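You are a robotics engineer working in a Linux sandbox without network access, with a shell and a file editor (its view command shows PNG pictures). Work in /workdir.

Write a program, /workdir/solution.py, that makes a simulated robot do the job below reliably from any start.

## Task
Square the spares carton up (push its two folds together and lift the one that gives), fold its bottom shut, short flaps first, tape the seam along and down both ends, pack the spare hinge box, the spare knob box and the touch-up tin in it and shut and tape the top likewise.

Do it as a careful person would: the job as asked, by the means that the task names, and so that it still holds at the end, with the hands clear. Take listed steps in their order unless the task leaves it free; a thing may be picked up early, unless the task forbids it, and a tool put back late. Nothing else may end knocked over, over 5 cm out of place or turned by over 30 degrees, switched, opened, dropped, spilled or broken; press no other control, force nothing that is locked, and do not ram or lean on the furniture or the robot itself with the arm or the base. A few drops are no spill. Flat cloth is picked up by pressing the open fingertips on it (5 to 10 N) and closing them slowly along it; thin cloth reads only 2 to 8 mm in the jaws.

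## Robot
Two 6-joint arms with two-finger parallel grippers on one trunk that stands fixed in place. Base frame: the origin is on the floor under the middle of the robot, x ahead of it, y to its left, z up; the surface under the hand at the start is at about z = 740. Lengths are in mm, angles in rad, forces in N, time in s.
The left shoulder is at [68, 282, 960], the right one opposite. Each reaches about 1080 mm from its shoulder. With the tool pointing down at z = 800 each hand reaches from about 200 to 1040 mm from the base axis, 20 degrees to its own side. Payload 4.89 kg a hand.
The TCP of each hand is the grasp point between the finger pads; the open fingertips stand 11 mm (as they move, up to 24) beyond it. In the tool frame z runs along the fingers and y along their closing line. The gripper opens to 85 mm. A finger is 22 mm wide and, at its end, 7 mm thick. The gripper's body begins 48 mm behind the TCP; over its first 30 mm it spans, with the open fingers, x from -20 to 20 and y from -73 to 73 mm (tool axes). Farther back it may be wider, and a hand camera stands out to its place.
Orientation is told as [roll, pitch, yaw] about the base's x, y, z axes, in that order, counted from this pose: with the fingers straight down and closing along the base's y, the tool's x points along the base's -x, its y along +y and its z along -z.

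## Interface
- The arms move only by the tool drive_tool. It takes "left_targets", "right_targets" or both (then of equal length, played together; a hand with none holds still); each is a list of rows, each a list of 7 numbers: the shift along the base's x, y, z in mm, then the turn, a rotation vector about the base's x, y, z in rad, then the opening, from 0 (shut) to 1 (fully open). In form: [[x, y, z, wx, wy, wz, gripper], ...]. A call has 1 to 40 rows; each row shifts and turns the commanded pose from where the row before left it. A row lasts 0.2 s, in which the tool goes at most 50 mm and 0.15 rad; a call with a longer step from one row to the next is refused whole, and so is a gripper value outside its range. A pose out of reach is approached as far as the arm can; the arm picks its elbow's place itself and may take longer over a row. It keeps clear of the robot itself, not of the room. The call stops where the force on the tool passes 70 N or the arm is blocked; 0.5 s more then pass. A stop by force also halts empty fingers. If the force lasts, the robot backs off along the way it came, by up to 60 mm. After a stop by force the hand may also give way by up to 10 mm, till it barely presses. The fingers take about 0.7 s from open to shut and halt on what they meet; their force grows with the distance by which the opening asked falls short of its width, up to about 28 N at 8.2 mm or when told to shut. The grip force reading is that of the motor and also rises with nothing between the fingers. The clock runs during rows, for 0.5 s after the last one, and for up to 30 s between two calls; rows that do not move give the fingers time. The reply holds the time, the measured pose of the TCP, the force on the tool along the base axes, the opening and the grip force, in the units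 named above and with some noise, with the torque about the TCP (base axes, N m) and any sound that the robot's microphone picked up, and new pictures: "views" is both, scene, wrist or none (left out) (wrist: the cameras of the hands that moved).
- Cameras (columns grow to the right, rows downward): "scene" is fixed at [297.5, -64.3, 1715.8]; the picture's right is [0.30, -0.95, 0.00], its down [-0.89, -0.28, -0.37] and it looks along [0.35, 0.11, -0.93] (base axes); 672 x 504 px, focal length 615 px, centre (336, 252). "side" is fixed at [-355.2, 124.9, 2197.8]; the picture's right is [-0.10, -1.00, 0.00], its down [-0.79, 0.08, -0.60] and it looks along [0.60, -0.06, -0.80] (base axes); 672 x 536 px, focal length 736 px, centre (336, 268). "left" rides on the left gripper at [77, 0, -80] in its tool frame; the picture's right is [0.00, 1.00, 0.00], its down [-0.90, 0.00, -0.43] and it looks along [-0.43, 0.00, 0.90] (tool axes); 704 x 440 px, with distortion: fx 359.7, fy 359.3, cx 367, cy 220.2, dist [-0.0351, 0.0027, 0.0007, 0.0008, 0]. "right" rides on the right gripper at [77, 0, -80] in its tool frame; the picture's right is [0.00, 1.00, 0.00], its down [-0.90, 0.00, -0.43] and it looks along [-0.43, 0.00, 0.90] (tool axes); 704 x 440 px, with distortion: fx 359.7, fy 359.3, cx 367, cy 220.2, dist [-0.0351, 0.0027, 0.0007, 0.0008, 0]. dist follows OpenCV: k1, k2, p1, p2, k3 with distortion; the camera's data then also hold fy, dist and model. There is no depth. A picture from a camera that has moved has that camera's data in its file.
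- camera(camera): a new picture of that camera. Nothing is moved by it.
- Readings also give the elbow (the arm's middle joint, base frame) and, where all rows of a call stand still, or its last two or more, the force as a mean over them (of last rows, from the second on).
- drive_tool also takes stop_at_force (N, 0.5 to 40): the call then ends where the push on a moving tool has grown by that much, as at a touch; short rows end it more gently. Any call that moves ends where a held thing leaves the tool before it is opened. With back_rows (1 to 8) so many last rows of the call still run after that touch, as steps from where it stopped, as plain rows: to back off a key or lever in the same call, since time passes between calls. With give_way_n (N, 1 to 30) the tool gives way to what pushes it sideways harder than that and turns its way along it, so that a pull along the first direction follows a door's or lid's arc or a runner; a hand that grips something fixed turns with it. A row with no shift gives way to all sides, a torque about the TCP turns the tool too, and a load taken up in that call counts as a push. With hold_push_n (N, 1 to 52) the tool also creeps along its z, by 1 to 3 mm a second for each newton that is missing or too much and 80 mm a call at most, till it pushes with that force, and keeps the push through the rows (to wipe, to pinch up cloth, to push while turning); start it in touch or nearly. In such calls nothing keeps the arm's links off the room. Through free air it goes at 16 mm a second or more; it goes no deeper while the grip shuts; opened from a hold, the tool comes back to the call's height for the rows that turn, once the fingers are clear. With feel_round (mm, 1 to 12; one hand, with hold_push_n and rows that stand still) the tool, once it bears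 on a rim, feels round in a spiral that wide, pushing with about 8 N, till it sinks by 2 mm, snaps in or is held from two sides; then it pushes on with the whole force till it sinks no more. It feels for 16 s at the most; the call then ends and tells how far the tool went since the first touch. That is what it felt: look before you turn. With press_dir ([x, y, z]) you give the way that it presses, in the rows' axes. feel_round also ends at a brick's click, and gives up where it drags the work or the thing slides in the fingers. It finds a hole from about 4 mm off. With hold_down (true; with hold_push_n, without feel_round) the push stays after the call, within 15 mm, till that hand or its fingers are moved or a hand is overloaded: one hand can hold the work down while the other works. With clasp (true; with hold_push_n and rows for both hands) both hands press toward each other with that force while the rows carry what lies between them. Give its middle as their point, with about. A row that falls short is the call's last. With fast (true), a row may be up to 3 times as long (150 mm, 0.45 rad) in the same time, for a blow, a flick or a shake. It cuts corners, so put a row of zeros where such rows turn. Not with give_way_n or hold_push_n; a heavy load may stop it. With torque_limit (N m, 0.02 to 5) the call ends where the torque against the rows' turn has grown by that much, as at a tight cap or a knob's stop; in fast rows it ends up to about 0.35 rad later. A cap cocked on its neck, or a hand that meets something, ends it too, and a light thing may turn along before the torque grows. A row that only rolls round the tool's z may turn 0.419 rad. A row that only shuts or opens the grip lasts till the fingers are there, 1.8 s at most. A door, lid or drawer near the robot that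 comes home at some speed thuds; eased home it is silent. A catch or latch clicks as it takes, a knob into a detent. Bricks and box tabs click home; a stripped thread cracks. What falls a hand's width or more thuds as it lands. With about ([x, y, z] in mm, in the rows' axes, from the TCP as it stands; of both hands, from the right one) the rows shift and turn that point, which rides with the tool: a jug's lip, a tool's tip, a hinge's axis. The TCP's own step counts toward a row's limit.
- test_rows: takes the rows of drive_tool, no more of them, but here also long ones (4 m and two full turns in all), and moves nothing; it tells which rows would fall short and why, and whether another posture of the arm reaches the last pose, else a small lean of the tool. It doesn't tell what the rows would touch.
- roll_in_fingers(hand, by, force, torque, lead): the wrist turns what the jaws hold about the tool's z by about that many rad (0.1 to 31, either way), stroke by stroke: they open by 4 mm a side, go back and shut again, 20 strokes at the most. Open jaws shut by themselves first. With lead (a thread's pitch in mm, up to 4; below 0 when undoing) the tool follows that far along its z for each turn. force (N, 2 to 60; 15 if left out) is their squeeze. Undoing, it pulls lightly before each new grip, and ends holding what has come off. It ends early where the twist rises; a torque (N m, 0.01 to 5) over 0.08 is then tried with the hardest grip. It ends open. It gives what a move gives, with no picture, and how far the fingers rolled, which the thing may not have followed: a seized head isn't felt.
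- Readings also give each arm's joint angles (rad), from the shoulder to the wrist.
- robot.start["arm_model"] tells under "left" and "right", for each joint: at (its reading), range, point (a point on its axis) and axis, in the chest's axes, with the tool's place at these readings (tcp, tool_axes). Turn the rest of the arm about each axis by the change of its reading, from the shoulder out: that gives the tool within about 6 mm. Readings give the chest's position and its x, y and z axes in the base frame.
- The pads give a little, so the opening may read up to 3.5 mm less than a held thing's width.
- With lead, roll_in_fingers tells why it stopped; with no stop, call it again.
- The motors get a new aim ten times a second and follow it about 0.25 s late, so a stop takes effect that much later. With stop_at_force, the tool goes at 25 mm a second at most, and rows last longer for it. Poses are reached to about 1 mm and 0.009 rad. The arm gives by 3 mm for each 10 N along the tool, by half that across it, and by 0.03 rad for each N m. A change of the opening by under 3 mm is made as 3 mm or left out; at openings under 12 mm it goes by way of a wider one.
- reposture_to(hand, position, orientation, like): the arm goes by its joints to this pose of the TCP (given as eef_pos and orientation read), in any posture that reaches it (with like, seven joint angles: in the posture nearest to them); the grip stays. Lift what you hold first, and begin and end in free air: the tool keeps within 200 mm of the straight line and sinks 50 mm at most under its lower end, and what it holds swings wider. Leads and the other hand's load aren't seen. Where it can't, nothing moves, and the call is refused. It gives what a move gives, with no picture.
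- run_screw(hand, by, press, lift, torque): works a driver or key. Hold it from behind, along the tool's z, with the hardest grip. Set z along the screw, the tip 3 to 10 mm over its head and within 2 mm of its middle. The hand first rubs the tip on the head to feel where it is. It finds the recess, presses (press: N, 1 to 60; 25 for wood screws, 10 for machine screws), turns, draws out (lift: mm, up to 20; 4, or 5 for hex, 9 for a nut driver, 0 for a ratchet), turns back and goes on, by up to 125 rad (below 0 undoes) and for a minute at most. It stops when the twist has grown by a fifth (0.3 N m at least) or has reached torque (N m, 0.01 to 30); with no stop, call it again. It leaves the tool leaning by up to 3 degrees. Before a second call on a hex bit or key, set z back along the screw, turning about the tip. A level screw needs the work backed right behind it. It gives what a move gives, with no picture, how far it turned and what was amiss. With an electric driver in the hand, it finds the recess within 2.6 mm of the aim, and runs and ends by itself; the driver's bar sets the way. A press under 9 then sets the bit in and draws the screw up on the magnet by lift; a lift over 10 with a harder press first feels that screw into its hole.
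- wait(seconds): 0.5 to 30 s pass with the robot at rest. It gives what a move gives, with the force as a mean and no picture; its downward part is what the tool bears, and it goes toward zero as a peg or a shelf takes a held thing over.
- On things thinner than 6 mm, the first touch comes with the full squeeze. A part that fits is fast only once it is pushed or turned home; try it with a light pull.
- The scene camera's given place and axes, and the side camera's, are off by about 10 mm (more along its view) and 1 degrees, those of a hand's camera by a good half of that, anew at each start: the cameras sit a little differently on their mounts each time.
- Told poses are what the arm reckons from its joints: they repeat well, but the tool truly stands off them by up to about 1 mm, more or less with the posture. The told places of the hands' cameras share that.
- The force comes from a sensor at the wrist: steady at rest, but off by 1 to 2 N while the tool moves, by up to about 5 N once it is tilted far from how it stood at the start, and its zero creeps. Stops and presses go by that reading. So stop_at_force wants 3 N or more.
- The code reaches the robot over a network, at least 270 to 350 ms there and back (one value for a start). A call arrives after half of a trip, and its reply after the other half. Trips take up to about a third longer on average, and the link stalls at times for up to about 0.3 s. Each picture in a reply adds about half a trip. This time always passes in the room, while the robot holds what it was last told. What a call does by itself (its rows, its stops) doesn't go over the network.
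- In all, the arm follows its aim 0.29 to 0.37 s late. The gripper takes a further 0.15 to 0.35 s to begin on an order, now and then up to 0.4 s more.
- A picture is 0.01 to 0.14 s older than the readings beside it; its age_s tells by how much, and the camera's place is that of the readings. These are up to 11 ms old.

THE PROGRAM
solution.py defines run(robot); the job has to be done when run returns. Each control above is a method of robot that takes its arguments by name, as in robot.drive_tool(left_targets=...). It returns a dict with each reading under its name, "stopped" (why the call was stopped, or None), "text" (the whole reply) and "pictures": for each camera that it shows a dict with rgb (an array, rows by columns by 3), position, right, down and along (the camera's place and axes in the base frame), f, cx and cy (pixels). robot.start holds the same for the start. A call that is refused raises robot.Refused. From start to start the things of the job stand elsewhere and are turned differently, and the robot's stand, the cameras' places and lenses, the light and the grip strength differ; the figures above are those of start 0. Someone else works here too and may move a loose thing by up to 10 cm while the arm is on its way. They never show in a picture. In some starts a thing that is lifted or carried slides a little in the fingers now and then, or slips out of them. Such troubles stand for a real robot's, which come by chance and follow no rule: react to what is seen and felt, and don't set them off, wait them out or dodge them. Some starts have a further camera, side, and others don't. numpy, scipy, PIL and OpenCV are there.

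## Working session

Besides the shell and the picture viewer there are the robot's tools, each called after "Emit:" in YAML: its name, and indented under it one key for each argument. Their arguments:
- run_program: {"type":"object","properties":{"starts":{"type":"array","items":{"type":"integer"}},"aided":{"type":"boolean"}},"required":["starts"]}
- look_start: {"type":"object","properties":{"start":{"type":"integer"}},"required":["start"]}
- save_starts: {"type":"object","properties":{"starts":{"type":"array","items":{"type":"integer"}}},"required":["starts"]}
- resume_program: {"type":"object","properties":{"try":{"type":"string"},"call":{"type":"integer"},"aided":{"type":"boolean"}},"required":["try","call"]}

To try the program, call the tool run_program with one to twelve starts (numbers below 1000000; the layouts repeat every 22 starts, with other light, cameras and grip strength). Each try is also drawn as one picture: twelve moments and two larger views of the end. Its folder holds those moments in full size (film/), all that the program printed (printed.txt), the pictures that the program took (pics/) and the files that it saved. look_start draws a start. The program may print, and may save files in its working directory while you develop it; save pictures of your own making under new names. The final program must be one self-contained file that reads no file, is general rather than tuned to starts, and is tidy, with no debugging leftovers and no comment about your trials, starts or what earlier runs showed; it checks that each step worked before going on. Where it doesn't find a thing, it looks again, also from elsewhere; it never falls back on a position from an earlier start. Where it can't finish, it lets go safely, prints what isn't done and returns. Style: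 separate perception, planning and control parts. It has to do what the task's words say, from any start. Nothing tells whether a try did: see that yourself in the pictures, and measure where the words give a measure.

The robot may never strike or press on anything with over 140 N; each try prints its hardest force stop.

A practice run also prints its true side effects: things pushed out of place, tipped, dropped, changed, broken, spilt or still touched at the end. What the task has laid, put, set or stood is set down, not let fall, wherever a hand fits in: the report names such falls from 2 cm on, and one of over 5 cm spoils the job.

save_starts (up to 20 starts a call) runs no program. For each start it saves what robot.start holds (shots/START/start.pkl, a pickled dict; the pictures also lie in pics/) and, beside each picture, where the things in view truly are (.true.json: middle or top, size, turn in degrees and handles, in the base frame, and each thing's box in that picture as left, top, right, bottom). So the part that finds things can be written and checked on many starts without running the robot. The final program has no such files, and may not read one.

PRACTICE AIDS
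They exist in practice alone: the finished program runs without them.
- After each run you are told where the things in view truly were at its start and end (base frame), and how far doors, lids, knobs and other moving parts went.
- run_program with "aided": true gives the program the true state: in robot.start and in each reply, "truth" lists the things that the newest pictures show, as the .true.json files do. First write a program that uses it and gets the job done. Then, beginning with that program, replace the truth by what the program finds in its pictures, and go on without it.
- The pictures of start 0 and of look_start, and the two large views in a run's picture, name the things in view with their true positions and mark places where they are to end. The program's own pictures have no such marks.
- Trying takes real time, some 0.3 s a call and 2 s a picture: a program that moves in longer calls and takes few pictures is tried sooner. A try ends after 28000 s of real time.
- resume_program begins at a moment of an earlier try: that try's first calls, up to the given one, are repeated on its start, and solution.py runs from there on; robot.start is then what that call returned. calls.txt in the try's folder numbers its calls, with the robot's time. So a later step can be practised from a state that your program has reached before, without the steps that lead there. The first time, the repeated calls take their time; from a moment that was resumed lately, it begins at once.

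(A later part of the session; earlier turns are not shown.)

```bash
cd /workdir && ls && wc -l src/*.py
```

```text
__pycache__
b.sh
dev
gunpos.json
lib.py
mk.sh
montage.py
pics
runs
shots
solution.py
src
src_ctx4
src_ctx5
src_ctx6
src_ctx7
start0
v
   235 src/a_geometry.py
   563 src/b_perception.py
   783 src/c_planning.py
   581 src/d_control.py
   551 src/e_job.py
    95 src/x_dev.py
  2808 total
```

```bash
cd /workdir && cat src/a_geometry.py && cat b.sh dev/final.py dev/g1.py dev/g5.py
```

```text
"""Square a flat carton up, shut and tape its bottom, pack three things, shut and tape its top.

The file has five parts: geometry, perception, planning, control and the job itself.
Lengths are in mm, forces in N, and angles in rad unless a name or comment says degrees.
"""
import contextlib
import functools
import itertools
import math
from typing import NamedTuple, Optional

import cv2
import numpy as np
from scipy.optimize import least_squares
from scipy.spatial.transform import Rotation

# ======================================================================================
# Geometry
# ======================================================================================

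X, Y, Z = np.eye(3)
HANDS = ("left", "right")
TABLE_Z = 740.0
TOOL_DOWN = np.diag([-1.0, 1.0, -1.0])  # the tool's axes at orientation [0, 0, 0]
rad, deg = math.radians, math.degrees

# The carton, measured between its creases.
LENGTH, WIDTH, BOARD = 240.0, 170.0, 3.5
SHORT_CREASE, LONG_CREASE = 47.0, 51.0  # from the middle of the walls
FLAP = 85.0
HALF_OPEN = LONG_CREASE + FLAP  # from the middle of the walls to the edge of an open flap
HALF_SHUT = LONG_CREASE + BOARD  # ... to the outside of a shut one
HALF_WIDE = WIDTH / 2 + BOARD

# The tape gun, from its middle: x from the handle to the nose, z up as it lies on its side.
ROLLER, ROLLER_RADIUS = np.array([141.5, -50.5, 0.0]), 12.0
ROLL, ROLL_RADIUS = np.array([36.6, 10.0, 0.0]), 54.0
HANDLE, HANDLE_WIDTH, HANDLE_HEIGHT = np.array([-56.0, -16.5, 0.0]), 23.3, 26.0
GUN_STANDING = -np.array([0.769, 0.639, 0.0])  # which way is up when it stands on its roll and its roller


class Thing(NamedTuple):
    """Something that lies loose on the table."""
    name: str
    length: float
    width: float
    height: float
    middle: float = 0.0  # how far its middle lies along its length from its frame's origin
    hand: str = "left"  # the hand that deals with it


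HINGE_BOX = Thing("spare hinge box", 100.0, 54.0, 40.0)
KNOB_BOX = Thing("spare knob box", 85.0, 52.0, 40.0)
TIN = Thing("touch-up tin", 52.0, 52.0, 42.0)
ITEMS = (HINGE_BOX, KNOB_BOX, TIN)
GUN = Thing("tape gun", 307.0, 125.0, 58.0, hand="right")
CARTON = Thing("carton", LENGTH + WIDTH, 2 * HALF_OPEN, 12.0, WIDTH / 2)  # as it lies flat


class Form(NamedTuple):
    """How the opened carton is at one stage of the job. Angles are in degrees."""
    middle: float  # the height of the middle of its walls
    top: float
    upper: tuple = (0, 0)  # how far the short and the long flaps are bent in
    lower: tuple = (0, 0)
    lying: bool = False  # on a long wall, with the upper flaps toward the robot
    skew: float = 90.0  # between its walls


SPRUNG, SHUT = (90, 46), (90, 90)
TUBES = tuple(Form(HALF_WIDE, 7 + WIDTH * math.sin(rad(skew)), lying=True, skew=skew) for skew in range(40, 80, 5))
UPTURNED_OPEN = Form(HALF_OPEN, 2 * HALF_OPEN)
UPTURNED_FOLDED = UPTURNED_OPEN._replace(upper=SPRUNG)
UPTURNED_SHUT = Form(HALF_OPEN, HALF_OPEN + HALF_SHUT, upper=SHUT)
ON_ITS_SIDE = Form(HALF_WIDE, 2 * HALF_WIDE, lower=SHUT, lying=True)
UPRIGHT_OPEN = Form(HALF_SHUT, HALF_SHUT + HALF_OPEN, lower=SHUT)
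UPRIGHT_FOLDED = UPRIGHT_OPEN._replace(upper=SPRUNG)
UPRIGHT_SHUT = Form(HALF_SHUT, 2 * HALF_SHUT, SHUT, SHUT)


class Trouble(Exception):
    """A step did not work."""


def other_hand(hand):
    return HANDS[1 - HANDS.index(hand)]


def unit(v):
    v = np.asarray(v, float)
    return v / np.linalg.norm(v)


def turn(axis, angle):
    return turn_by(unit(axis) * angle)


def turn_by(vector):
    return Rotation.from_rotvec(vector).as_matrix()


def turn_between(R_from, R_to):
    """The rotation vector that takes one orientation to another."""
    return Rotation.from_matrix(R_to @ R_from.T).as_rotvec()


def turn_onto(a, b):
    """The shortest turn that takes one direction to another."""
    return Rotation.align_vectors([b], [a])[0].as_matrix()


def angle_between(a, b):
    return math.acos(np.clip(unit(a) @ unit(b), -1, 1))


def axes(z, x):
    """The orientation with this z axis, and its x axis as near to the given one as can be."""
    z = unit(z)
    x = unit(x - z * (x @ z))
    return np.column_stack([x, np.cross(z, x), z])


def wrap(angle, period=2 * math.pi):
    return (angle + period / 2) % period - period / 2


class Pose(NamedTuple):
    """A tool's or thing's place and axes, and the opening of a tool's fingers (None: as it is)."""
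    p: np.ndarray
    R: np.ndarray
    g: Optional[float] = None

    def moved(self, shift):
        return self._replace(p=self.p + shift)

    def at_height(self, z):
        return self.moved(Z * (z - self.p[2]))

    def backed(self, distance):
        return self.moved(-self.R[:, 2] * distance)

    def opened(self, g):
        return self._replace(g=g)

    def then(self, inner):
        """A pose given in this pose's frame, in the frame that this one is given in."""
        return Pose(self.p + self.R @ inner.p, self.R @ inner.R, inner.g)

    def inverse(self):
        return Pose(-self.p @ self.R, self.R.T)


class Site:
    """A frame on the table top. e1 points along its yaw, e2 to the left of that."""

    def __init__(self, origin, yaw):
        self.origin = np.array([origin[0], origin[1], TABLE_Z])
        self.yaw = float(yaw)
        self.e1 = np.array([math.cos(yaw), math.sin(yaw), 0.0])
        self.e2 = np.cross(Z, self.e1)
        self.R = np.column_stack([self.e1, self.e2, Z])

    def at(self, a, b, z=0.0):
        return self.origin + self.e1 * a + self.e2 * b + Z * z

    def world(self, points):
        return self.origin + np.asarray(points, float) @ self.R.T

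    def local(self, points):
        return (np.asarray(points, float) - self.origin) @ self.R

    def shifted(self, a, b, yaw=0.0):
        return Site(self.at(a, b), self.yaw + yaw)

    def towards(self, other, share):
        return Site(self.origin + (other.origin - self.origin) * share,
                    self.yaw + wrap(other.yaw - self.yaw) * share)

    def distance(self, other):
        return float(np.linalg.norm(self.origin - other.origin))

    def is_near(self, other, distance, degrees):
        return self.distance(other) <= distance and abs(wrap(self.yaw - other.yaw)) <= rad(degrees)


def flat_pose(thing, site, foot=0.0):
    """The pose of a thing's middle as it lies flat at a site, this high over the table."""
    return Pose(site.at(thing.middle, 0, foot + thing.height / 2), site.R)


def site_under(pose):
    return Site(pose.p, math.atan2(pose.R[1, 0], pose.R[0, 0]))


class Block(NamedTuple):
    """A box to keep clear of."""
    middle: np.ndarray
    R: np.ndarray
    half: np.ndarray

    @staticmethod
    def on(site, low, high):
        low, high = np.array(low, float), np.array(high, float)
        return Block(site.world((low + high) / 2), site.R, (high - low) / 2)

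    def gap(self, spheres):
        d = np.abs((spheres[:, :3] - self.middle) @ self.R) - self.half
        outside = np.linalg.norm(np.maximum(d, 0), axis=1) + np.minimum(d.max(axis=1), 0)
        return float((outside - spheres[:, 3]).min())

    def depths(self, eye, rays):
        """How far each ray from a point goes before it meets the box; infinite if it passes."""
        walls = (np.outer((-1, 1), self.half)[:, None] - (eye - self.middle) @ self.R) / (rays @ self.R + 1e-9)
        near, far = walls.min(axis=0).max(axis=1), walls.max(axis=0).min(axis=1)
        return np.where((0 < near) & (near < far), near, np.inf)


def carton_panels(form):
    """The outer faces of the carton's walls and flaps in its site's frame, four corners each."""
    foot = np.array([[-LENGTH, -WIDTH, 0], [LENGTH, -WIDTH, 0]]) / 2
    corners = np.vstack([foot, foot[::-1] + turn(Z, rad(form.skew)) @ X * WIDTH])
    panels = []
    for side, (a, b) in enumerate(zip(corners, np.roll(corners, -1, axis=0))):
        along = unit(b - a)
        out, crease = np.cross(along, Z), SHORT_CREASE if side % 2 else LONG_CREASE
        ends = np.array([a - along * 2, b + along * 2]) + out * BOARD
        panels.append([*(ends - Z * crease), *(ends[::-1] + Z * crease)])
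        for up, bends in ((Z, form.upper), (-Z, form.lower)):
            bend = rad(bends[1 - side % 2])
            root = np.array([a, b]) + up * crease + (out * math.cos(bend) + up * math.sin(bend)) * BOARD
            panels.append([*root, *(root[::-1] + (up * math.cos(bend) - out * math.sin(bend)) * FLAP)])
    roll = turn(X, math.pi / 2) if form.lying else np.eye(3)
    return np.array(panels) @ roll.T + Z * form.middle


#!/bin/bash
cd /workdir; cat src/a_geometry.py src/b_perception.py src/c_planning.py src/d_control.py src/e_job.py "$@" > solution.py; python3 -m py_compile solution.py
import re
s=''.join(open(f'/workdir/src/{n}.py').read() for n in 'a_geometry b_perception c_planning d_control e_job'.split())
s=''.join(l for l in s.splitlines(True) if not re.match(r'\s*(trace\w*|note_roll)\(',l))
s=s.replace('site, score = sighting = ','site, score = ')
s=re.sub(r'\n+(# ={80,}\n#.*\n# ={80,}\n)',lambda m:'\n\n\n'+m.group(1),s).replace('import Rotation\n\n\n#','import Rotation\n\n#')
open('/workdir/solution.py','w').write(s.rstrip()+'\n'); compile(s,'s','exec')
PEEK=False
PEEK=False
import random
INJ={}; RND=[None]; _drive=Spy.drive_tool; _attempt=Job.attempt; STEPNAME=['']
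def attempt(s,name,step): STEPNAME[0]=name; return _attempt(s,name,step)
Job.attempt=attempt
def drive_tool(s,**k):
    j=JOB[0]; th=j.held
    if RND[0] is None: RND[0]=random.Random(str(s.start['left_eef_pos'])+str(np.asarray(s.start['pictures']['scene']['rgb']).sum())); INJ['tapeat']=RND[0].choice(['tape its bottom','tape its top'])
    if th and th.hand in j.arms.loads and th.hand+'_targets' in k and not j.scout.lost and 'stop_at_force' not in k:
        h=th.hand; rows=k[h+'_targets']; p=j.arms.aim[h]; name=STEPNAME[0]
        key,span=(name,14) if name.startswith('pack') else ('park',70) if name.startswith('clear') else ('gun',36) if name==INJ['tapeat'] else (None,0)
        if key and key not in INJ: INJ[key]=RND[0].randint(1,span)
        for i,r in enumerate(rows if key else []):
            p=Pose(p.p+r[:3],turn_by(r[3:6])@p.R)
            ok=key=='park' or (key=='gun' and not holds_gun_level(p)) or (key.startswith('pack') and p.p[2]>890 and j.scout.places[CARTON].distance(Site(p.p,0))<150)
            INJ[key]-=bool(ok)
            if ok and INJ[key]==0:
                _drive(s,**{h+'_targets':rows[:i+1]}); g=min(1,(j.arms.width(h)+25)/85)
                r=dict(_drive(s,**{h+'_targets':[[0,0,0,0,0,0,g]]*6})); r['stopped']='(%s hand): the held thing left the tool'%h
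                c=j.scout.places.get(CARTON); say('    INJECT',th.name,'#%d'%NCALL[0],'table',j.scout.table.local(p.p),'carton',c and c.local(p.p)); return r
    return _drive(s,**k)
Spy.drive_tool=drive_tool
```

```bash
cd /workdir && sed -n 1,300p src/b_perception.py
```

```text
# ======================================================================================
# Perception: cameras
# ======================================================================================

def _warmth(r, b):
    return (r - b) / (r + b + 20)


def _redness(r, g, b):
    return np.minimum(r + b - 2 * g, r - b) / (r + g + b + 30)


def _blueness(r, g, b):
    return (b - np.maximum(r, g)) / (r + g + b + 30)


def _greenness(r, g, b):
    return (g - np.maximum(r, b)) / (r + g + b + 30)


def _verdict(measure, no, yes):
    """-1 where a measure says no, 1 where it says yes, and a ramp between."""
    return np.clip(2 * (measure - no) / (yes - no) - 1, -1, 1)


def _table_tint(r, g, b):
    """Likeness to the grey that most of the picture's middle greys have."""
    grey = (np.abs(_warmth(r, b)) < 0.12) & (g > 85) & (g < 200)
    light, warmth = np.log(g + 10), _warmth(r, b)
    off = np.hypot((light - np.median(light[grey])) / 0.3, (warmth - np.median(warmth[grey])) / 0.1)
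    return -2 * np.clip(off - 0.5, 0, 1)


def _print_paint(r, g, b):
    """Likeness to a label or a lid: without colour, and bright or full of fine contrast."""
    light = np.log(g + 15)
    detail = cv2.GaussianBlur(np.abs(cv2.GaussianBlur(light, (0, 0), 0.8) - cv2.GaussianBlur(light, (0, 0), 3)), (0, 0), 2)
    colour = np.maximum(np.abs(_warmth(r, b)), 2 * _greenness(r, g, b))
    lively = np.maximum(_verdict(detail, 0.015, 0.06), _verdict(g, 175, 215))
    return np.minimum(_verdict(colour, 0.28, 0.14), np.maximum(lively, -0.4))


TINTS = {
    "table": _table_tint,
    "warm": lambda r, g, b: _warmth(r, b),
    "amber": lambda r, g, b: _warmth(r, b) + np.log((r + 4) / (g + 4)),
    "white": lambda r, g, b: 4 * np.log(np.minimum(np.minimum(r, g), b) + 15),
    "card": lambda r, g, b: 7 * np.clip(_warmth(r, b), 0.04, 0.32),
    "red": lambda r, g, b: 9 * np.clip(_redness(r, g, b), 0.03, 0.25),
    "blue": lambda r, g, b: 11 * np.clip(_blueness(r, g, b), 0.03, 0.21),
    "green": lambda r, g, b: 11 * np.clip(_greenness(r, g, b), 0.01, 0.19),
    "red paint": lambda r, g, b: _verdict(_redness(r, g, b), 0.04, 0.18),
    "red stripe": lambda r, g, b: _verdict(_redness(r, g, b), 0.0, 0.13),
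    "blue paint": lambda r, g, b: _verdict(_blueness(r, g, b), 0.04, 0.12),
    "green paint": lambda r, g, b: _verdict(_greenness(r, g, b), 0.02, 0.08),
    "tape": lambda r, g, b: 0.4 * _verdict(_warmth(r, b), 0.25, 0.6),
    "print": _print_paint,
}


class View:
    """A picture, and the camera's place as told and then corrected by its mounting error."""

    def __init__(self, camera, picture, error=np.zeros(6)):
        self.camera, self.picture = camera, picture
        self.rgb = np.asarray(picture["rgb"])
        told = Rotation.from_matrix(np.column_stack([picture["right"], picture["down"], picture["along"]])).as_matrix()
        self.position = np.array(picture["position"], float) + told @ error[:3]
        self.R = told @ Rotation.from_rotvec(error[3:]).as_matrix()
        self.K = np.array([[picture["f"], 0, picture["cx"]], [0, picture.get("fy", picture["f"]), picture["cy"]], [0, 0, 1]])
        self.dist = np.array(picture.get("dist", np.zeros(5)), float)
        self.tints = {}

    def tint(self, name, blur=0.7):
        """How much each pixel has of a colour; at a clear edge it steps by 1 to 2."""
        key = (name, round(blur, 1))
        if key not in self.tints:
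            self.tints[key] = cv2.GaussianBlur(TINTS[name](*cv2.split(self.rgb.astype(np.float32))), (0, 0), key[1])
        return self.tints[key]

    def directions(self, pixels):
        """Where these pixels look, in the camera's own axes."""
        flat = cv2.undistortPoints(np.asarray(pixels, float).reshape(-1, 1, 2), self.K, self.dist).reshape(-1, 2)
        rays = np.column_stack([flat, np.ones(len(flat))])
        return rays / np.linalg.norm(rays, axis=1, keepdims=True)

    def sees(self, points):
        return np.isfinite(self.sample(self.tint("warm"), points[None])[0])

    def sample(self, image, points):
        """The image's values at a table of points in the room; NaN outside it and where the fingers are."""
        local = (points - self.position).astype(np.float32) @ self.R.astype(np.float32)
        depth = np.maximum(local[..., 2], 1.0)
        x, y = np.clip(local[..., 0] / depth, -2, 2), np.clip(local[..., 1] / depth, -2, 2)
        (k1, k2, p1, p2, k3), r2 = self.dist.astype(np.float32), x * x + y * y
        stretch = 1 + r2 * (k1 + r2 * (k2 + r2 * k3))
        u = self.K[0, 0] * (x * stretch + 2 * p1 * x * y + p2 * (r2 + 2 * x * x)) + self.K[0, 2]
        v = self.K[1, 1] * (y * stretch + 2 * p2 * x * y + p1 * (r2 + 2 * y * y)) + self.K[1, 2]
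        if self.camera in HANDS:
            u[(y > 0.08) & (np.abs(x) > 0.29)] = -9
        return cv2.remap(image, u.astype(np.float32), v.astype(np.float32), cv2.INTER_LINEAR,
                         borderValue=(math.nan,) * 4)


def matched_rays(views):
    """Pairs of rays that see the same spot: (index of a view, its rays, index of another, its rays)."""
    sift, matcher, spots = cv2.SIFT_create(1500), cv2.BFMatcher(), []
    for view in views:
        points, looks = sift.detectAndCompute(cv2.cvtColor(view.rgb, cv2.COLOR_RGB2GRAY), None)
        spots.append((view.directions([point.pt for point in points]), looks) if len(points) > 1 else None)
    for i, j in itertools.combinations([k for k, found in enumerate(spots) if found], 2):
        good = [best for best, second in matcher.knnMatch(spots[i][1], spots[j][1], k=2)
                if best.distance < 0.8 * second.distance]
        a, b = spots[i][0][[m.queryIdx for m in good]], spots[j][0][[m.trainIdx for m in good]]
        miss, distance = ray_miss(views[i], a, views[j], b)
        keep = (np.abs(miss) < 0.06) & (distance > 180)
        if keep.sum() >= 8:
            yield i, a[keep], j, b[keep]


def ray_miss(view_a, a, view_b, b):
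    """By what angle pairs of rays miss each other, and how far from the nearer camera they come closest."""
    a, b, base = a @ view_a.R.T, b @ view_b.R.T, view_b.position - view_a.position
    normal = np.cross(a, b)
    area = (normal * normal).sum(axis=1) + 1e-9
    distances = [(np.cross(base, ray) * normal).sum(axis=1) / area for ray in (b, a)]
    return normal @ base / np.sqrt(area) / np.hypot(*distances), np.minimum(*distances)


def mounting_errors(views):
    """How each hand's camera sits off its told place: the correction under which its rays meet."""
    pairs, scale = list(matched_rays(views)), np.tile([5.0, 5.0, 5.0, 0.01, 0.01, 0.01], 2)

    def misses(values):
        errors = dict(zip(HANDS, (values * scale).reshape(2, 6)))
        fixed = [View(view.camera, view.picture, errors[view.camera]) for view in views]
        return np.concatenate([ray_miss(fixed[i], a, fixed[j], b)[0] / 0.001 for i, a, j, b in pairs] + [values * 0.5])

    values = np.zeros(12)
    for tolerance in (8.0, 3.0, 1.0):
        values = least_squares(misses, values, loss="cauchy", f_scale=tolerance).x
    for hand in HANDS:
        if sum(len(a) for i, a, j, _ in pairs if views[i].camera == views[j].camera == hand) < 100:
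            raise Trouble(f"the {hand} hand's camera sees too little to be calibrated")
    return dict(zip(HANDS, (values * scale).reshape(2, 6)))


class Eyes:
    """Takes pictures, and knows how the hands' cameras sit on their mounts."""

    def __init__(self, robot):
        self.robot, self.errors = robot, {}
        self.fixed_cameras = [camera for camera in ("scene", "side") if camera in robot.start["pictures"]]

    def view(self, camera):
        picture = self.robot.camera(camera=camera)["pictures"][camera]
        return View(camera, picture, self.errors.get(camera, np.zeros(6)))

    def calibrate(self, views):
        """Learns the mounting errors from these views and returns them corrected."""
        self.errors = mounting_errors(views)
        return [View(view.camera, view.picture, self.errors[view.camera]) for view in views]


# ======================================================================================
# Perception: finding things by their outlines
# ======================================================================================

class Edge(NamedTuple):
    """Points along an edge in a thing's own frame, and the ways from them in which a tint falls off."""
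    tint: str
    points: np.ndarray
    outward: np.ndarray


class Shape(NamedTuple):
    """A thing's edges, how coarsely it can be searched for, and the score from which it counts as seen."""
    edges: list
    grain: float
    enough: float

    def seen_from(self, view, site):
        return self.edges

    def lifted(self, height):
        return self._replace(edges=[edge._replace(points=edge.points + Z * height) for edge in self.edges])


CARTON_SEEN = 0.4  # the score from which the opened carton counts as seen


class Solid(NamedTuple):
    """A shape of card panels (four corners each), whose outline depends on where it is seen from."""
    panels: np.ndarray
    grain: float = 9.0

    def hides(self, eye, points):
        """Whether the lines of sight to these points meet a panel."""
        corner, a, b = (self.panels[:, 0], self.panels[:, 1] - self.panels[:, 0], self.panels[:, 3] - self.panels[:, 0])
        normal, rays = np.cross(a, b), points - eye
        share = ((corner - eye) * normal).sum(axis=1) / (rays @ normal.T + 1e-9)
        spots, inside = eye + rays[:, None] * share[..., None] - corner, True
        for side in (a, b):
            length = np.linalg.norm(side, axis=1)
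            inside &= np.abs((spots * side).sum(axis=2) / length - length / 2) < length / 2 + 2
        return inside.any(axis=1)

    def seen_from(self, view, site):
        eye, points, outward = site.local(view.position), [], []
        for panel in self.panels:
            for a, b in zip(panel, np.roll(panel, 1, axis=0)):
                across = unit(np.cross(b - a, a - eye))
                edge = line("card", a, b, across * np.sign(across @ (a - panel.mean(axis=0))),
                            round(np.linalg.norm(b - a) / 16))
                points.append(edge.points)
                outward.append(edge.outward)
        points, outward = np.vstack(points), np.vstack(outward)
        keep = ~self.hides(eye, points + 4 * outward) & self.hides(eye, points - 4 * outward)
        keep &= view.sees(site.world(points))
        return [Edge("card", points[keep], outward[keep])] if keep.any() else []


def line(tint, a, b, outward, count):
    points = np.linspace(a, b, 2 * count + 1)[1::2]
    return Edge(tint, points, np.tile(np.asarray(outward, float), (count, 1)))


def joined(*edges):
    return Edge(edges[0].tint, np.vstack([e.points for e in edges]), np.vstack([e.outward for e in edges]))


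def rectangle(tint, low, high, z, counts):
    (x0, y0), (x1, y1) = low, high
    return joined(line(tint, (x0, y0, z), (x1, y0, z), -Y, counts[0]), line(tint, (x0, y1, z), (x1, y1, z), Y, counts[0]),
                  line(tint, (x0, y0, z), (x0, y1, z), -X, counts[1]), line(tint, (x1, y0, z), (x1, y1, z), X, counts[1]))


def circle(tint, middle, radius, count, sign=1):
    angles = np.arange(count) * 2 * math.pi / count
    outward = np.column_stack([np.cos(angles), np.sin(angles), np.zeros(count)])
    return Edge(tint, middle + outward * radius, outward * sign)


def box_shape(item, band_tint):
    """The label on a box's top: a coloured band along one side, the rest white."""
    a, b, band = item.length / 2, item.width / 2, item.width * 0.24
    return Shape([rectangle("white", (-a, -b), (a, band), item.height, (9, 7)),
                  rectangle(band_tint, (-a, band), (a, b), item.height, (9, 1))], 5.0, 0.5)


def lid_shape(item):
    """The dark groove round a tin's lid."""
    top = Z * item.height
    return Shape([joined(circle("white", top, 22.0, 24, -1), circle("white", top, 19.0, 24))], 1.5, 0.55)


TABLE_SHAPE = Shape([joined(*(edge for along, out in ((X, -Y), (Y, -X)) for edge in (
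    line("table", along * 20, along * 200, out, 16), line("table", along * 20, along * 650, out, 24),
    line("table", along * -15, along * -130, -out, 16))))], 10.0, 0.25)  # the edges must end at the corner
SHAPES = {
    HINGE_BOX: box_shape(HINGE_BOX, "blue"),
    KNOB_BOX: box_shape(KNOB_BOX, "green"),
    TIN: lid_shape(TIN),
    GUN: Shape([joined(circle("red", ROLL + Z * 54, 36.5, 24),
                       rectangle("red", (-152.5, -27.5), (-23, -5.5), 42, (14, 4)))], 7.0, 0.55),
    CARTON: Shape([joined(*(edge for side in (-1, 1) for edge in (
        line("card", (-117, side * 55, 7), (-117, side * HALF_OPEN, 7), -X, 12),
        line("card", (291, side * 55, 9), (291, side * HALF_OPEN, 9), X, 12),
        line("card", (-117, side * HALF_OPEN, 5), (48, side * HALF_OPEN, 5), Y * side, 10),
        line("card", (54, side * HALF_OPEN, 14), (291, side * HALF_OPEN, 14), Y * side, 14))))], 12.0, 0.4),
}
FAINT = 0.75  # a sighting with this share of the needed score is worth a closer look
SWINGS = {HINGE_BOX: math.pi, KNOB_BOX: math.pi, TIN: 0.0, GUN: math.pi, CARTON: rad(70)}  # of the yaws to try


def pixel_size(view, edge, place):
    middle = np.array([place[0], place[1], TABLE_Z + edge.points[:, 2].mean()])
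    return float(np.linalg.norm(middle - view.position)) / view.K[0, 0]


def outline_scores(sights, places, spread, gain=1.0):
    """How well pairs of a view and an edge bear out each place (x, y, yaw): 1 if all of the edges show.

    Each edge point is judged by the tint at this distance to either side of it.
    """
    if len(places) > 10000:
        return np.concatenate([outline_scores(sights, part, spread, gain)
                               for part in np.array_split(places, len(places) // 5000)])
    x, y, yaw = places.T[:, :, None].astype(np.float32)
    c, s = np.cos(yaw), np.sin(yaw)

    def tints(view, edge, side):
        a, b, z = (edge.points + edge.outward * side * spread).T.astype(np.float32)
        points = np.stack([x + c * a - s * b, y + s * a + c * b, np.broadcast_to(TABLE_Z + z, (len(x), len(z)))], axis=-1)
        blur = max(0.7, 0.35 * spread / pixel_size(view, edge, places.mean(axis=0)))
        return view.sample(view.tint(edge.tint, blur), points)

    steps = np.hstack([tints(view, edge, -1) - tints(view, edge, 1) for view, edge in sights])
    return np.nan_to_num(np.tanh(gain * steps)).mean(axis=1)
```

```bash
cd /workdir && sed -n 300,563p src/b_perception.py
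```

```text
class Sighting(NamedTuple):
    site: Site
    score: float


def locate(views, shape, near, reach, swing):
    """The best place for a shape within reach (along e1, along e2) and swing (of yaw) of a site."""
    sights = [(view, edge) for view in views for edge in shape.seen_from(view, near)]
    if not sights:
        return Sighting(near, 0.0)
    size = max(np.linalg.norm(edge.points[:, :2], axis=1).max() for _, edge in sights)

    def grid(extents, step):
        ranges = [np.linspace(-extent, extent, 2 * math.ceil(extent * scale / step) + 1)
                  for extent, scale in zip(extents, (1, 1, size))]
        return np.array(np.meshgrid(*ranges)).reshape(3, -1).T

    places = grid((*np.broadcast_to(reach, 2), swing), 1.4 * shape.grain)
    places = places @ near.R.T + (*near.origin[:2], near.yaw)
    scores, found = outline_scores(sights, places, shape.grain), []
    for _ in range(6):
        place = places[np.argmax(scores)]
        scores[np.linalg.norm((places - place) * (1, 1, size), axis=1) < 3 * shape.grain] = -1
        finest = min(shape.grain, max(1.0, 1.5 * min(pixel_size(*sight, place) for sight in sights)))
        for step in shape.grain * 0.6 ** np.arange(1, math.log(0.15 * finest / shape.grain, 0.6) + 1):
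            nearby = place + grid((2 * step, 2 * step, 2 * step / size * (swing > 0)), step * 1.01)
            place = nearby[np.argmax(outline_scores(sights, nearby, max(finest, 1.3 * step), 0.4))]
        found.append((outline_scores(sights, place[None], min(shape.grain, 2 * finest))[0], tuple(place)))
    score, place = max(found)
    return Sighting(Site(place[:2], wrap(place[2])), float(score))


def search(view, thing, table):
    """The best place for a thing anywhere on the part of the table that a view from above shows."""
    sight = view.R[:, 2]
    middle = Site(view.position + sight * (TABLE_Z - view.position[2]) / sight[2], table.yaw)
    return locate([view], SHAPES[thing], middle, 300, SWINGS[thing])


def locate_carton(views, forms, near):
    """The one of these forms that the views bear out best, and its sighting."""
    found = []
    for form in forms:
        shape = Solid(carton_panels(form))
        site = locate(views, shape, near, 120, rad(25)).site
        found.append((form, locate(views, shape, site, 1, 0.01)))
    return max(found, key=lambda entry: entry[1].score)


def bare_stretches(views, site, middle):
    """The names of the parts of the seam that show no tape: it is deeper in colour than card, or gleams white."""
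    top, end, bare = middle + HALF_SHUT, LENGTH / 2 + BOARD, []
    parts = {"the right end": ((end, 0, top - 10), (end, 0, top - 48), X, 8),
             "the top": ((end - 5, 0, top), (5 - end, 0, top), Z, 24),
             "the left end": ((-end, 0, top - 10), (-end, 0, top - 48), -X, 8)}
    for name, part in parts.items():
        edge, depths = line("amber", *part), []
        for view in views:
            if (site.local(view.position) - edge.points[0]) @ edge.outward[0] > 0:
                points = site.world(edge.points[:, None] + np.outer([-12, -7, 7, 12, -42, -36, 36, 42], Y))
                amber = view.sample(view.tint(edge.tint), points)
                depths.append(np.abs(amber[:, :4] - amber[:, 4:].mean(axis=1, keepdims=True)).mean(axis=1))
        trace_tape(name, depths)
        depth = np.nan_to_num(depths or [[0.0]]).max(axis=0)
        if depth.min() < 0.08 or np.median(depth) < 0.17:
            bare.append(name)
    return bare


# ======================================================================================
# Perception: finding things in any pose by their colours
# ======================================================================================

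class Patch(NamedTuple):
    """Evenly spread points on the part of a thing that has one tint, and their normals, from the thing's middle."""
    tint: str
    points: np.ndarray
    normals: np.ndarray


def _spread(low, high, step):
    return np.linspace(low, high, 2 * max(1, round((high - low) / step)) + 1)[1::2]


def cuboid_skin(low, high, step):
    """Points on a cuboid's faces, each followed by its normal."""
    rows = []
    for axis, (bound, sign) in itertools.product(range(3), ((low, -1), (high, 1))):
        ranges = [[bound[k]] if k == axis else _spread(low[k], high[k], step) for k in range(3)]
        rows += [(*point, *np.eye(3)[axis] * sign) for point in itertools.product(*ranges)]
    return np.array(rows)


def cylinder_skin(middle, radius, height, step):
    """Points on an upright cylinder's wall and ends, each followed by its normal."""
    def ring(r):
        return [turn(Z, angle) @ X for angle in _spread(0, 2 * math.pi, step / r)]

    rows = [(*(middle + out * radius + Z * z), *out) for out in ring(radius) for z in _spread(-height / 2, height / 2, step)]
    rows += [(*(middle + out * r + up * height / 2), *up) for r in _spread(0, radius, step) for out in ring(r) for up in (Z, -Z)]
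    return np.array(rows)


def patch(tint, skin):
    skin = np.random.default_rng(0).permutation(skin).astype(np.float32)
    return Patch(tint, skin[:, :3], skin[:, 3:])


def box_body(item, paint):
    """A coloured box with a label on most of its top and of one long side."""
    half = np.array([item.length, item.width, item.height]) / 2
    skin = cuboid_skin(-half, half, 6.7)
    _, y, z, _, normal_y, normal_z = skin.T
    label = ((normal_z > 0) & (y < half[1] / 2)) | ((normal_y < 0) & (z < half[2] / 2))
    return [patch(paint, skin[~label]), patch("print", skin[label])]


def tin_body(item):
    """A bright tin with a red band under its lid and a red line at its foot."""
    def stripe(middle, height, step):
        skin = cylinder_skin(Z * middle, item.width / 2 - 0.7, height, step)
        return patch("red stripe", skin[skin[:, 5] == 0])

    skin = cylinder_skin(0 * Z, item.width / 2 - 0.5, item.height, 4.2)
    plain = (skin[:, 5] != 0) | (np.abs(skin[:, 2] + 4) < 10)
    return [stripe(12.7, 7.0, 2.3), stripe(-18.0, 2.0, 4.0), patch("print", skin[plain])]


def gun_body():
    """The red handle and hub, and the tape on the roll and the roller; a plate hides part of the underside."""
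    roll = cylinder_skin(ROLL, ROLL_RADIUS, 50, 7.5)
    roll = roll[(roll[:, 5] > -0.5) | (roll[:, 1] > ROLL[1] + 8)]
    hub = np.linalg.norm(roll[:, :2] - ROLL[:2], axis=1) < 37
    handle = cuboid_skin((-152.5, -28, -13), (-18, -5, 13), 7.5)
    roller = cylinder_skin(ROLLER, ROLLER_RADIUS, 50, 7.5)
    return [patch("red paint", np.vstack([handle[handle[:, 3] < 0.5], roll[hub]])),
            patch("tape", np.vstack([roll[~hub], roller[roller[:, 3:5].sum(axis=1) > 0.5]]))]


BODIES = {HINGE_BOX: box_body(HINGE_BOX, "blue paint"), KNOB_BOX: box_body(KNOB_BOX, "green paint"),
          TIN: tin_body(TIN), GUN: gun_body()}  # the first patch has the colour that gives the thing away
SKINS = {thing: np.vstack([part.points for part in body]) for thing, body in BODIES.items()}
SKINS[GUN] = np.vstack([SKINS[GUN], [(0, -30, -29), (40, 15, -29), (140, -50, -29)]]).astype(np.float32)  # its plate
BODY_SEEN = 0.2  # the score from which a body counts as seen


def under_middle(thing, R):
    """How far a thing reaches down from its middle in one orientation, or in each of several."""
    return -(R[..., 2, :] @ SKINS[thing].T).min(axis=-1)


def foot_height(thing, pose):
    return float(pose.p[2] - under_middle(thing, pose.R) - TABLE_Z)


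def settled(thing, pose):
    """An item's pose made square with the table, if it is nearly so."""
    if thing is GUN:
        return pose
    R = axes(pose.R[:, 2], Z + 0.01 * X) if thing is TIN else pose.R
    nearest = np.argmax(np.abs(R[2]))
    axis = R[:, nearest] * np.sign(R[2, nearest])
    if angle_between(axis, Z) < rad(12):
        R = turn_onto(axis, Z) @ R
    return Pose(np.array([*pose.p[:2], TABLE_Z + foot_height(thing, pose) + under_middle(thing, R)]), R)


class BodyFit:
    """Finds the pose in which a thing best covers its colours in some views; blocks may hide parts of it."""

    def __init__(self, thing, views, blocks):
        self.thing, self.views, self.random = thing, views, np.random.default_rng(0)
        self.rays, self.depths = [], []
        for view in views:
            rows, columns = view.rgb.shape[:2]
            rays = view.directions(np.dstack(np.meshgrid(np.arange(0, columns, 2), np.arange(0, rows, 2)))) @ view.R.T
            depths = np.min([np.full(len(rays), 5000), *(block.depths(view.position, rays) for block in blocks)], axis=0)
            self.rays.append(rays)
            self.depths.append(cv2.resize(depths.reshape(rows // 2, -1).astype(np.float32), (columns, rows)))

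    def evidence(self, p, R, blur, thinning=1):
        """For each pose and patch, how much of what the views show agrees with it, and how much they show."""
        sums = np.zeros((2, len(p), len(BODIES[self.thing])))
        turns = R.transpose(0, 2, 1).astype(np.float32)
        for k, (tint, points, normals) in enumerate(BODIES[self.thing]):
            points, normals = p[:, None].astype(np.float32) + points[::thinning] @ turns, normals[::thinning] @ turns
            for view, depths in zip(self.views, self.depths):
                sight = view.position.astype(np.float32) - points
                distance = np.sqrt(np.einsum("ijk,ijk->ij", sight, sight))
                verdict, free = np.moveaxis(np.nan_to_num(view.sample(np.dstack([view.tint(tint, blur), depths]), points)), 2, 0)
                weight = np.maximum(np.einsum("ijk,ijk->ij", normals, sight) / distance, 0) * (distance < free + 8)
                sums[:, :, k] += (weight * verdict).sum(axis=1), weight.sum(axis=1)
        return sums

    def seeds(self, near, reach, count=6000):
        """Random poses that put some point of the thing's telltale colour on a pixel of that colour."""
        tint, points, _ = BODIES[self.thing][0]
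        eyes, rays = [], []
        for view, all_rays in zip(self.views, self.rays):
            lit = (view.tint(tint)[::2, ::2].ravel() > 0) & (all_rays[:, 2] < -0.3)
            lit &= np.linalg.norm(np.cross(near - view.position, all_rays), axis=1) < reach
            eyes += [view.position] * lit.sum()
            rays += list(all_rays[lit])
        if not rays:
            return None
        pick = self.random.integers(len(rays), size=count)
        eyes, rays = np.array(eyes)[pick], np.array(rays)[pick]
        R = Rotation.random(count, self.random).as_matrix()
        R[::4] = Rotation.from_rotvec(np.outer(self.random.uniform(0, 2 * math.pi, len(R[::4])), Z)).as_matrix()
        feet = self.random.uniform(0, 190, count) * self.random.choice([0, 0, 0, 0.5, 1], count)
        offsets = np.einsum("ijk,ik->ij", R, points[self.random.integers(len(points), size=count)])
        heights = TABLE_Z + feet + under_middle(self.thing, R) + offsets[:, 2]
        return eyes + rays * ((heights - eyes[:, 2]) / rays[:, 2])[:, None] - offsets, R

    def improve(self, p, R, step, thinning):
        """Moves each pose toward the best of some random ones about a step away."""
        levers = np.sqrt(SKINS[self.thing].var(axis=0).sum() - SKINS[self.thing].var(axis=0))

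        def stepped(steps):
            turns = Rotation.from_rotvec((steps[..., 3:] / levers).reshape(-1, 3)).as_matrix()
            new_R = np.repeat(R, steps.shape[1], axis=0) @ turns
            new_p = (p[:, None] + steps[..., :3]).reshape(-1, 3)
            new_p[:, 2] = np.maximum(new_p[:, 2], TABLE_Z + under_middle(self.thing, new_R))
            return new_p, new_R

        steps = self.random.normal(0, step, (len(p), 24, 6))
        steps = np.concatenate([steps, -steps], axis=1)
        agreement = self.evidence(*stepped(steps), max(1.5, step * 0.6), thinning)[0].sum(axis=1).reshape(len(p), -1)
        best = np.argsort(-agreement, axis=1)[:, :8, None]
        return stepped(np.take_along_axis(steps, best, axis=1).mean(axis=1, keepdims=True))

    def find(self, near, reach):
        """The best pose within reach of a point, and its score."""
        seeds = self.seeds(near, reach)
        if seeds is None:
            return Pose(near, np.eye(3)), 0.0
        p, R = seeds
        for keep, step, thinning, rounds in ((60, 9, 6, 6), (20, 6, 4, 8), (8, 3.5, 2, 12), (3, 2, 1, 16), (1, 1, 1, 16)):
            best = np.argsort(-self.evidence(p, R, max(1.5, step * 0.6), thinning)[0].sum(axis=1))[:keep]
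            p, R = p[best], R[best]
            for _ in range(rounds):
                p, R = self.improve(p, R, step, thinning)
        agreed, shown = self.evidence(p, R, 1.0)[:, 0]
        score = min(agreed.sum() / (shown.sum() + 30), agreed[0] / (shown[0] + 5))
        return settled(self.thing, Pose(p[0], R[0])), float(score)



def roller_shift(view, hand, grip):
    """How far the tape gun's roller has moved, by sliding and swinging in the fingers, in a hand that took it with this grip."""
    fit, best = BodyFit(GUN, [view], []), np.array([40.0, 0.0, 0.0])

    def pose(slide, across, swing):
        return hand.then(Pose(0 * X, turn(Y, rad(swing)))).then(grip.inverse()).then(Pose(X * slide + Z * across, np.eye(3)))

    for reach, step in (((60, 0, 56), 4), ((6, 4, 6), 2), ((2, 0, 2), 0.5)):
        tries = best + list(itertools.product(*(np.arange(-extent, extent + 0.1, step) for extent in reach)))
        p, R, _ = zip(*(pose(*amounts) for amounts in tries))
        best = tries[fit.evidence(np.array(p), np.array(R), max(1.5, step), 2)[0].sum(axis=1).argmax()]
    now, before = pose(*best), pose(0, 0, 0)
    trace_hand(best, hand)
    return float(np.linalg.norm(now.p - before.p + (now.R - before.R) @ ROLLER))
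```

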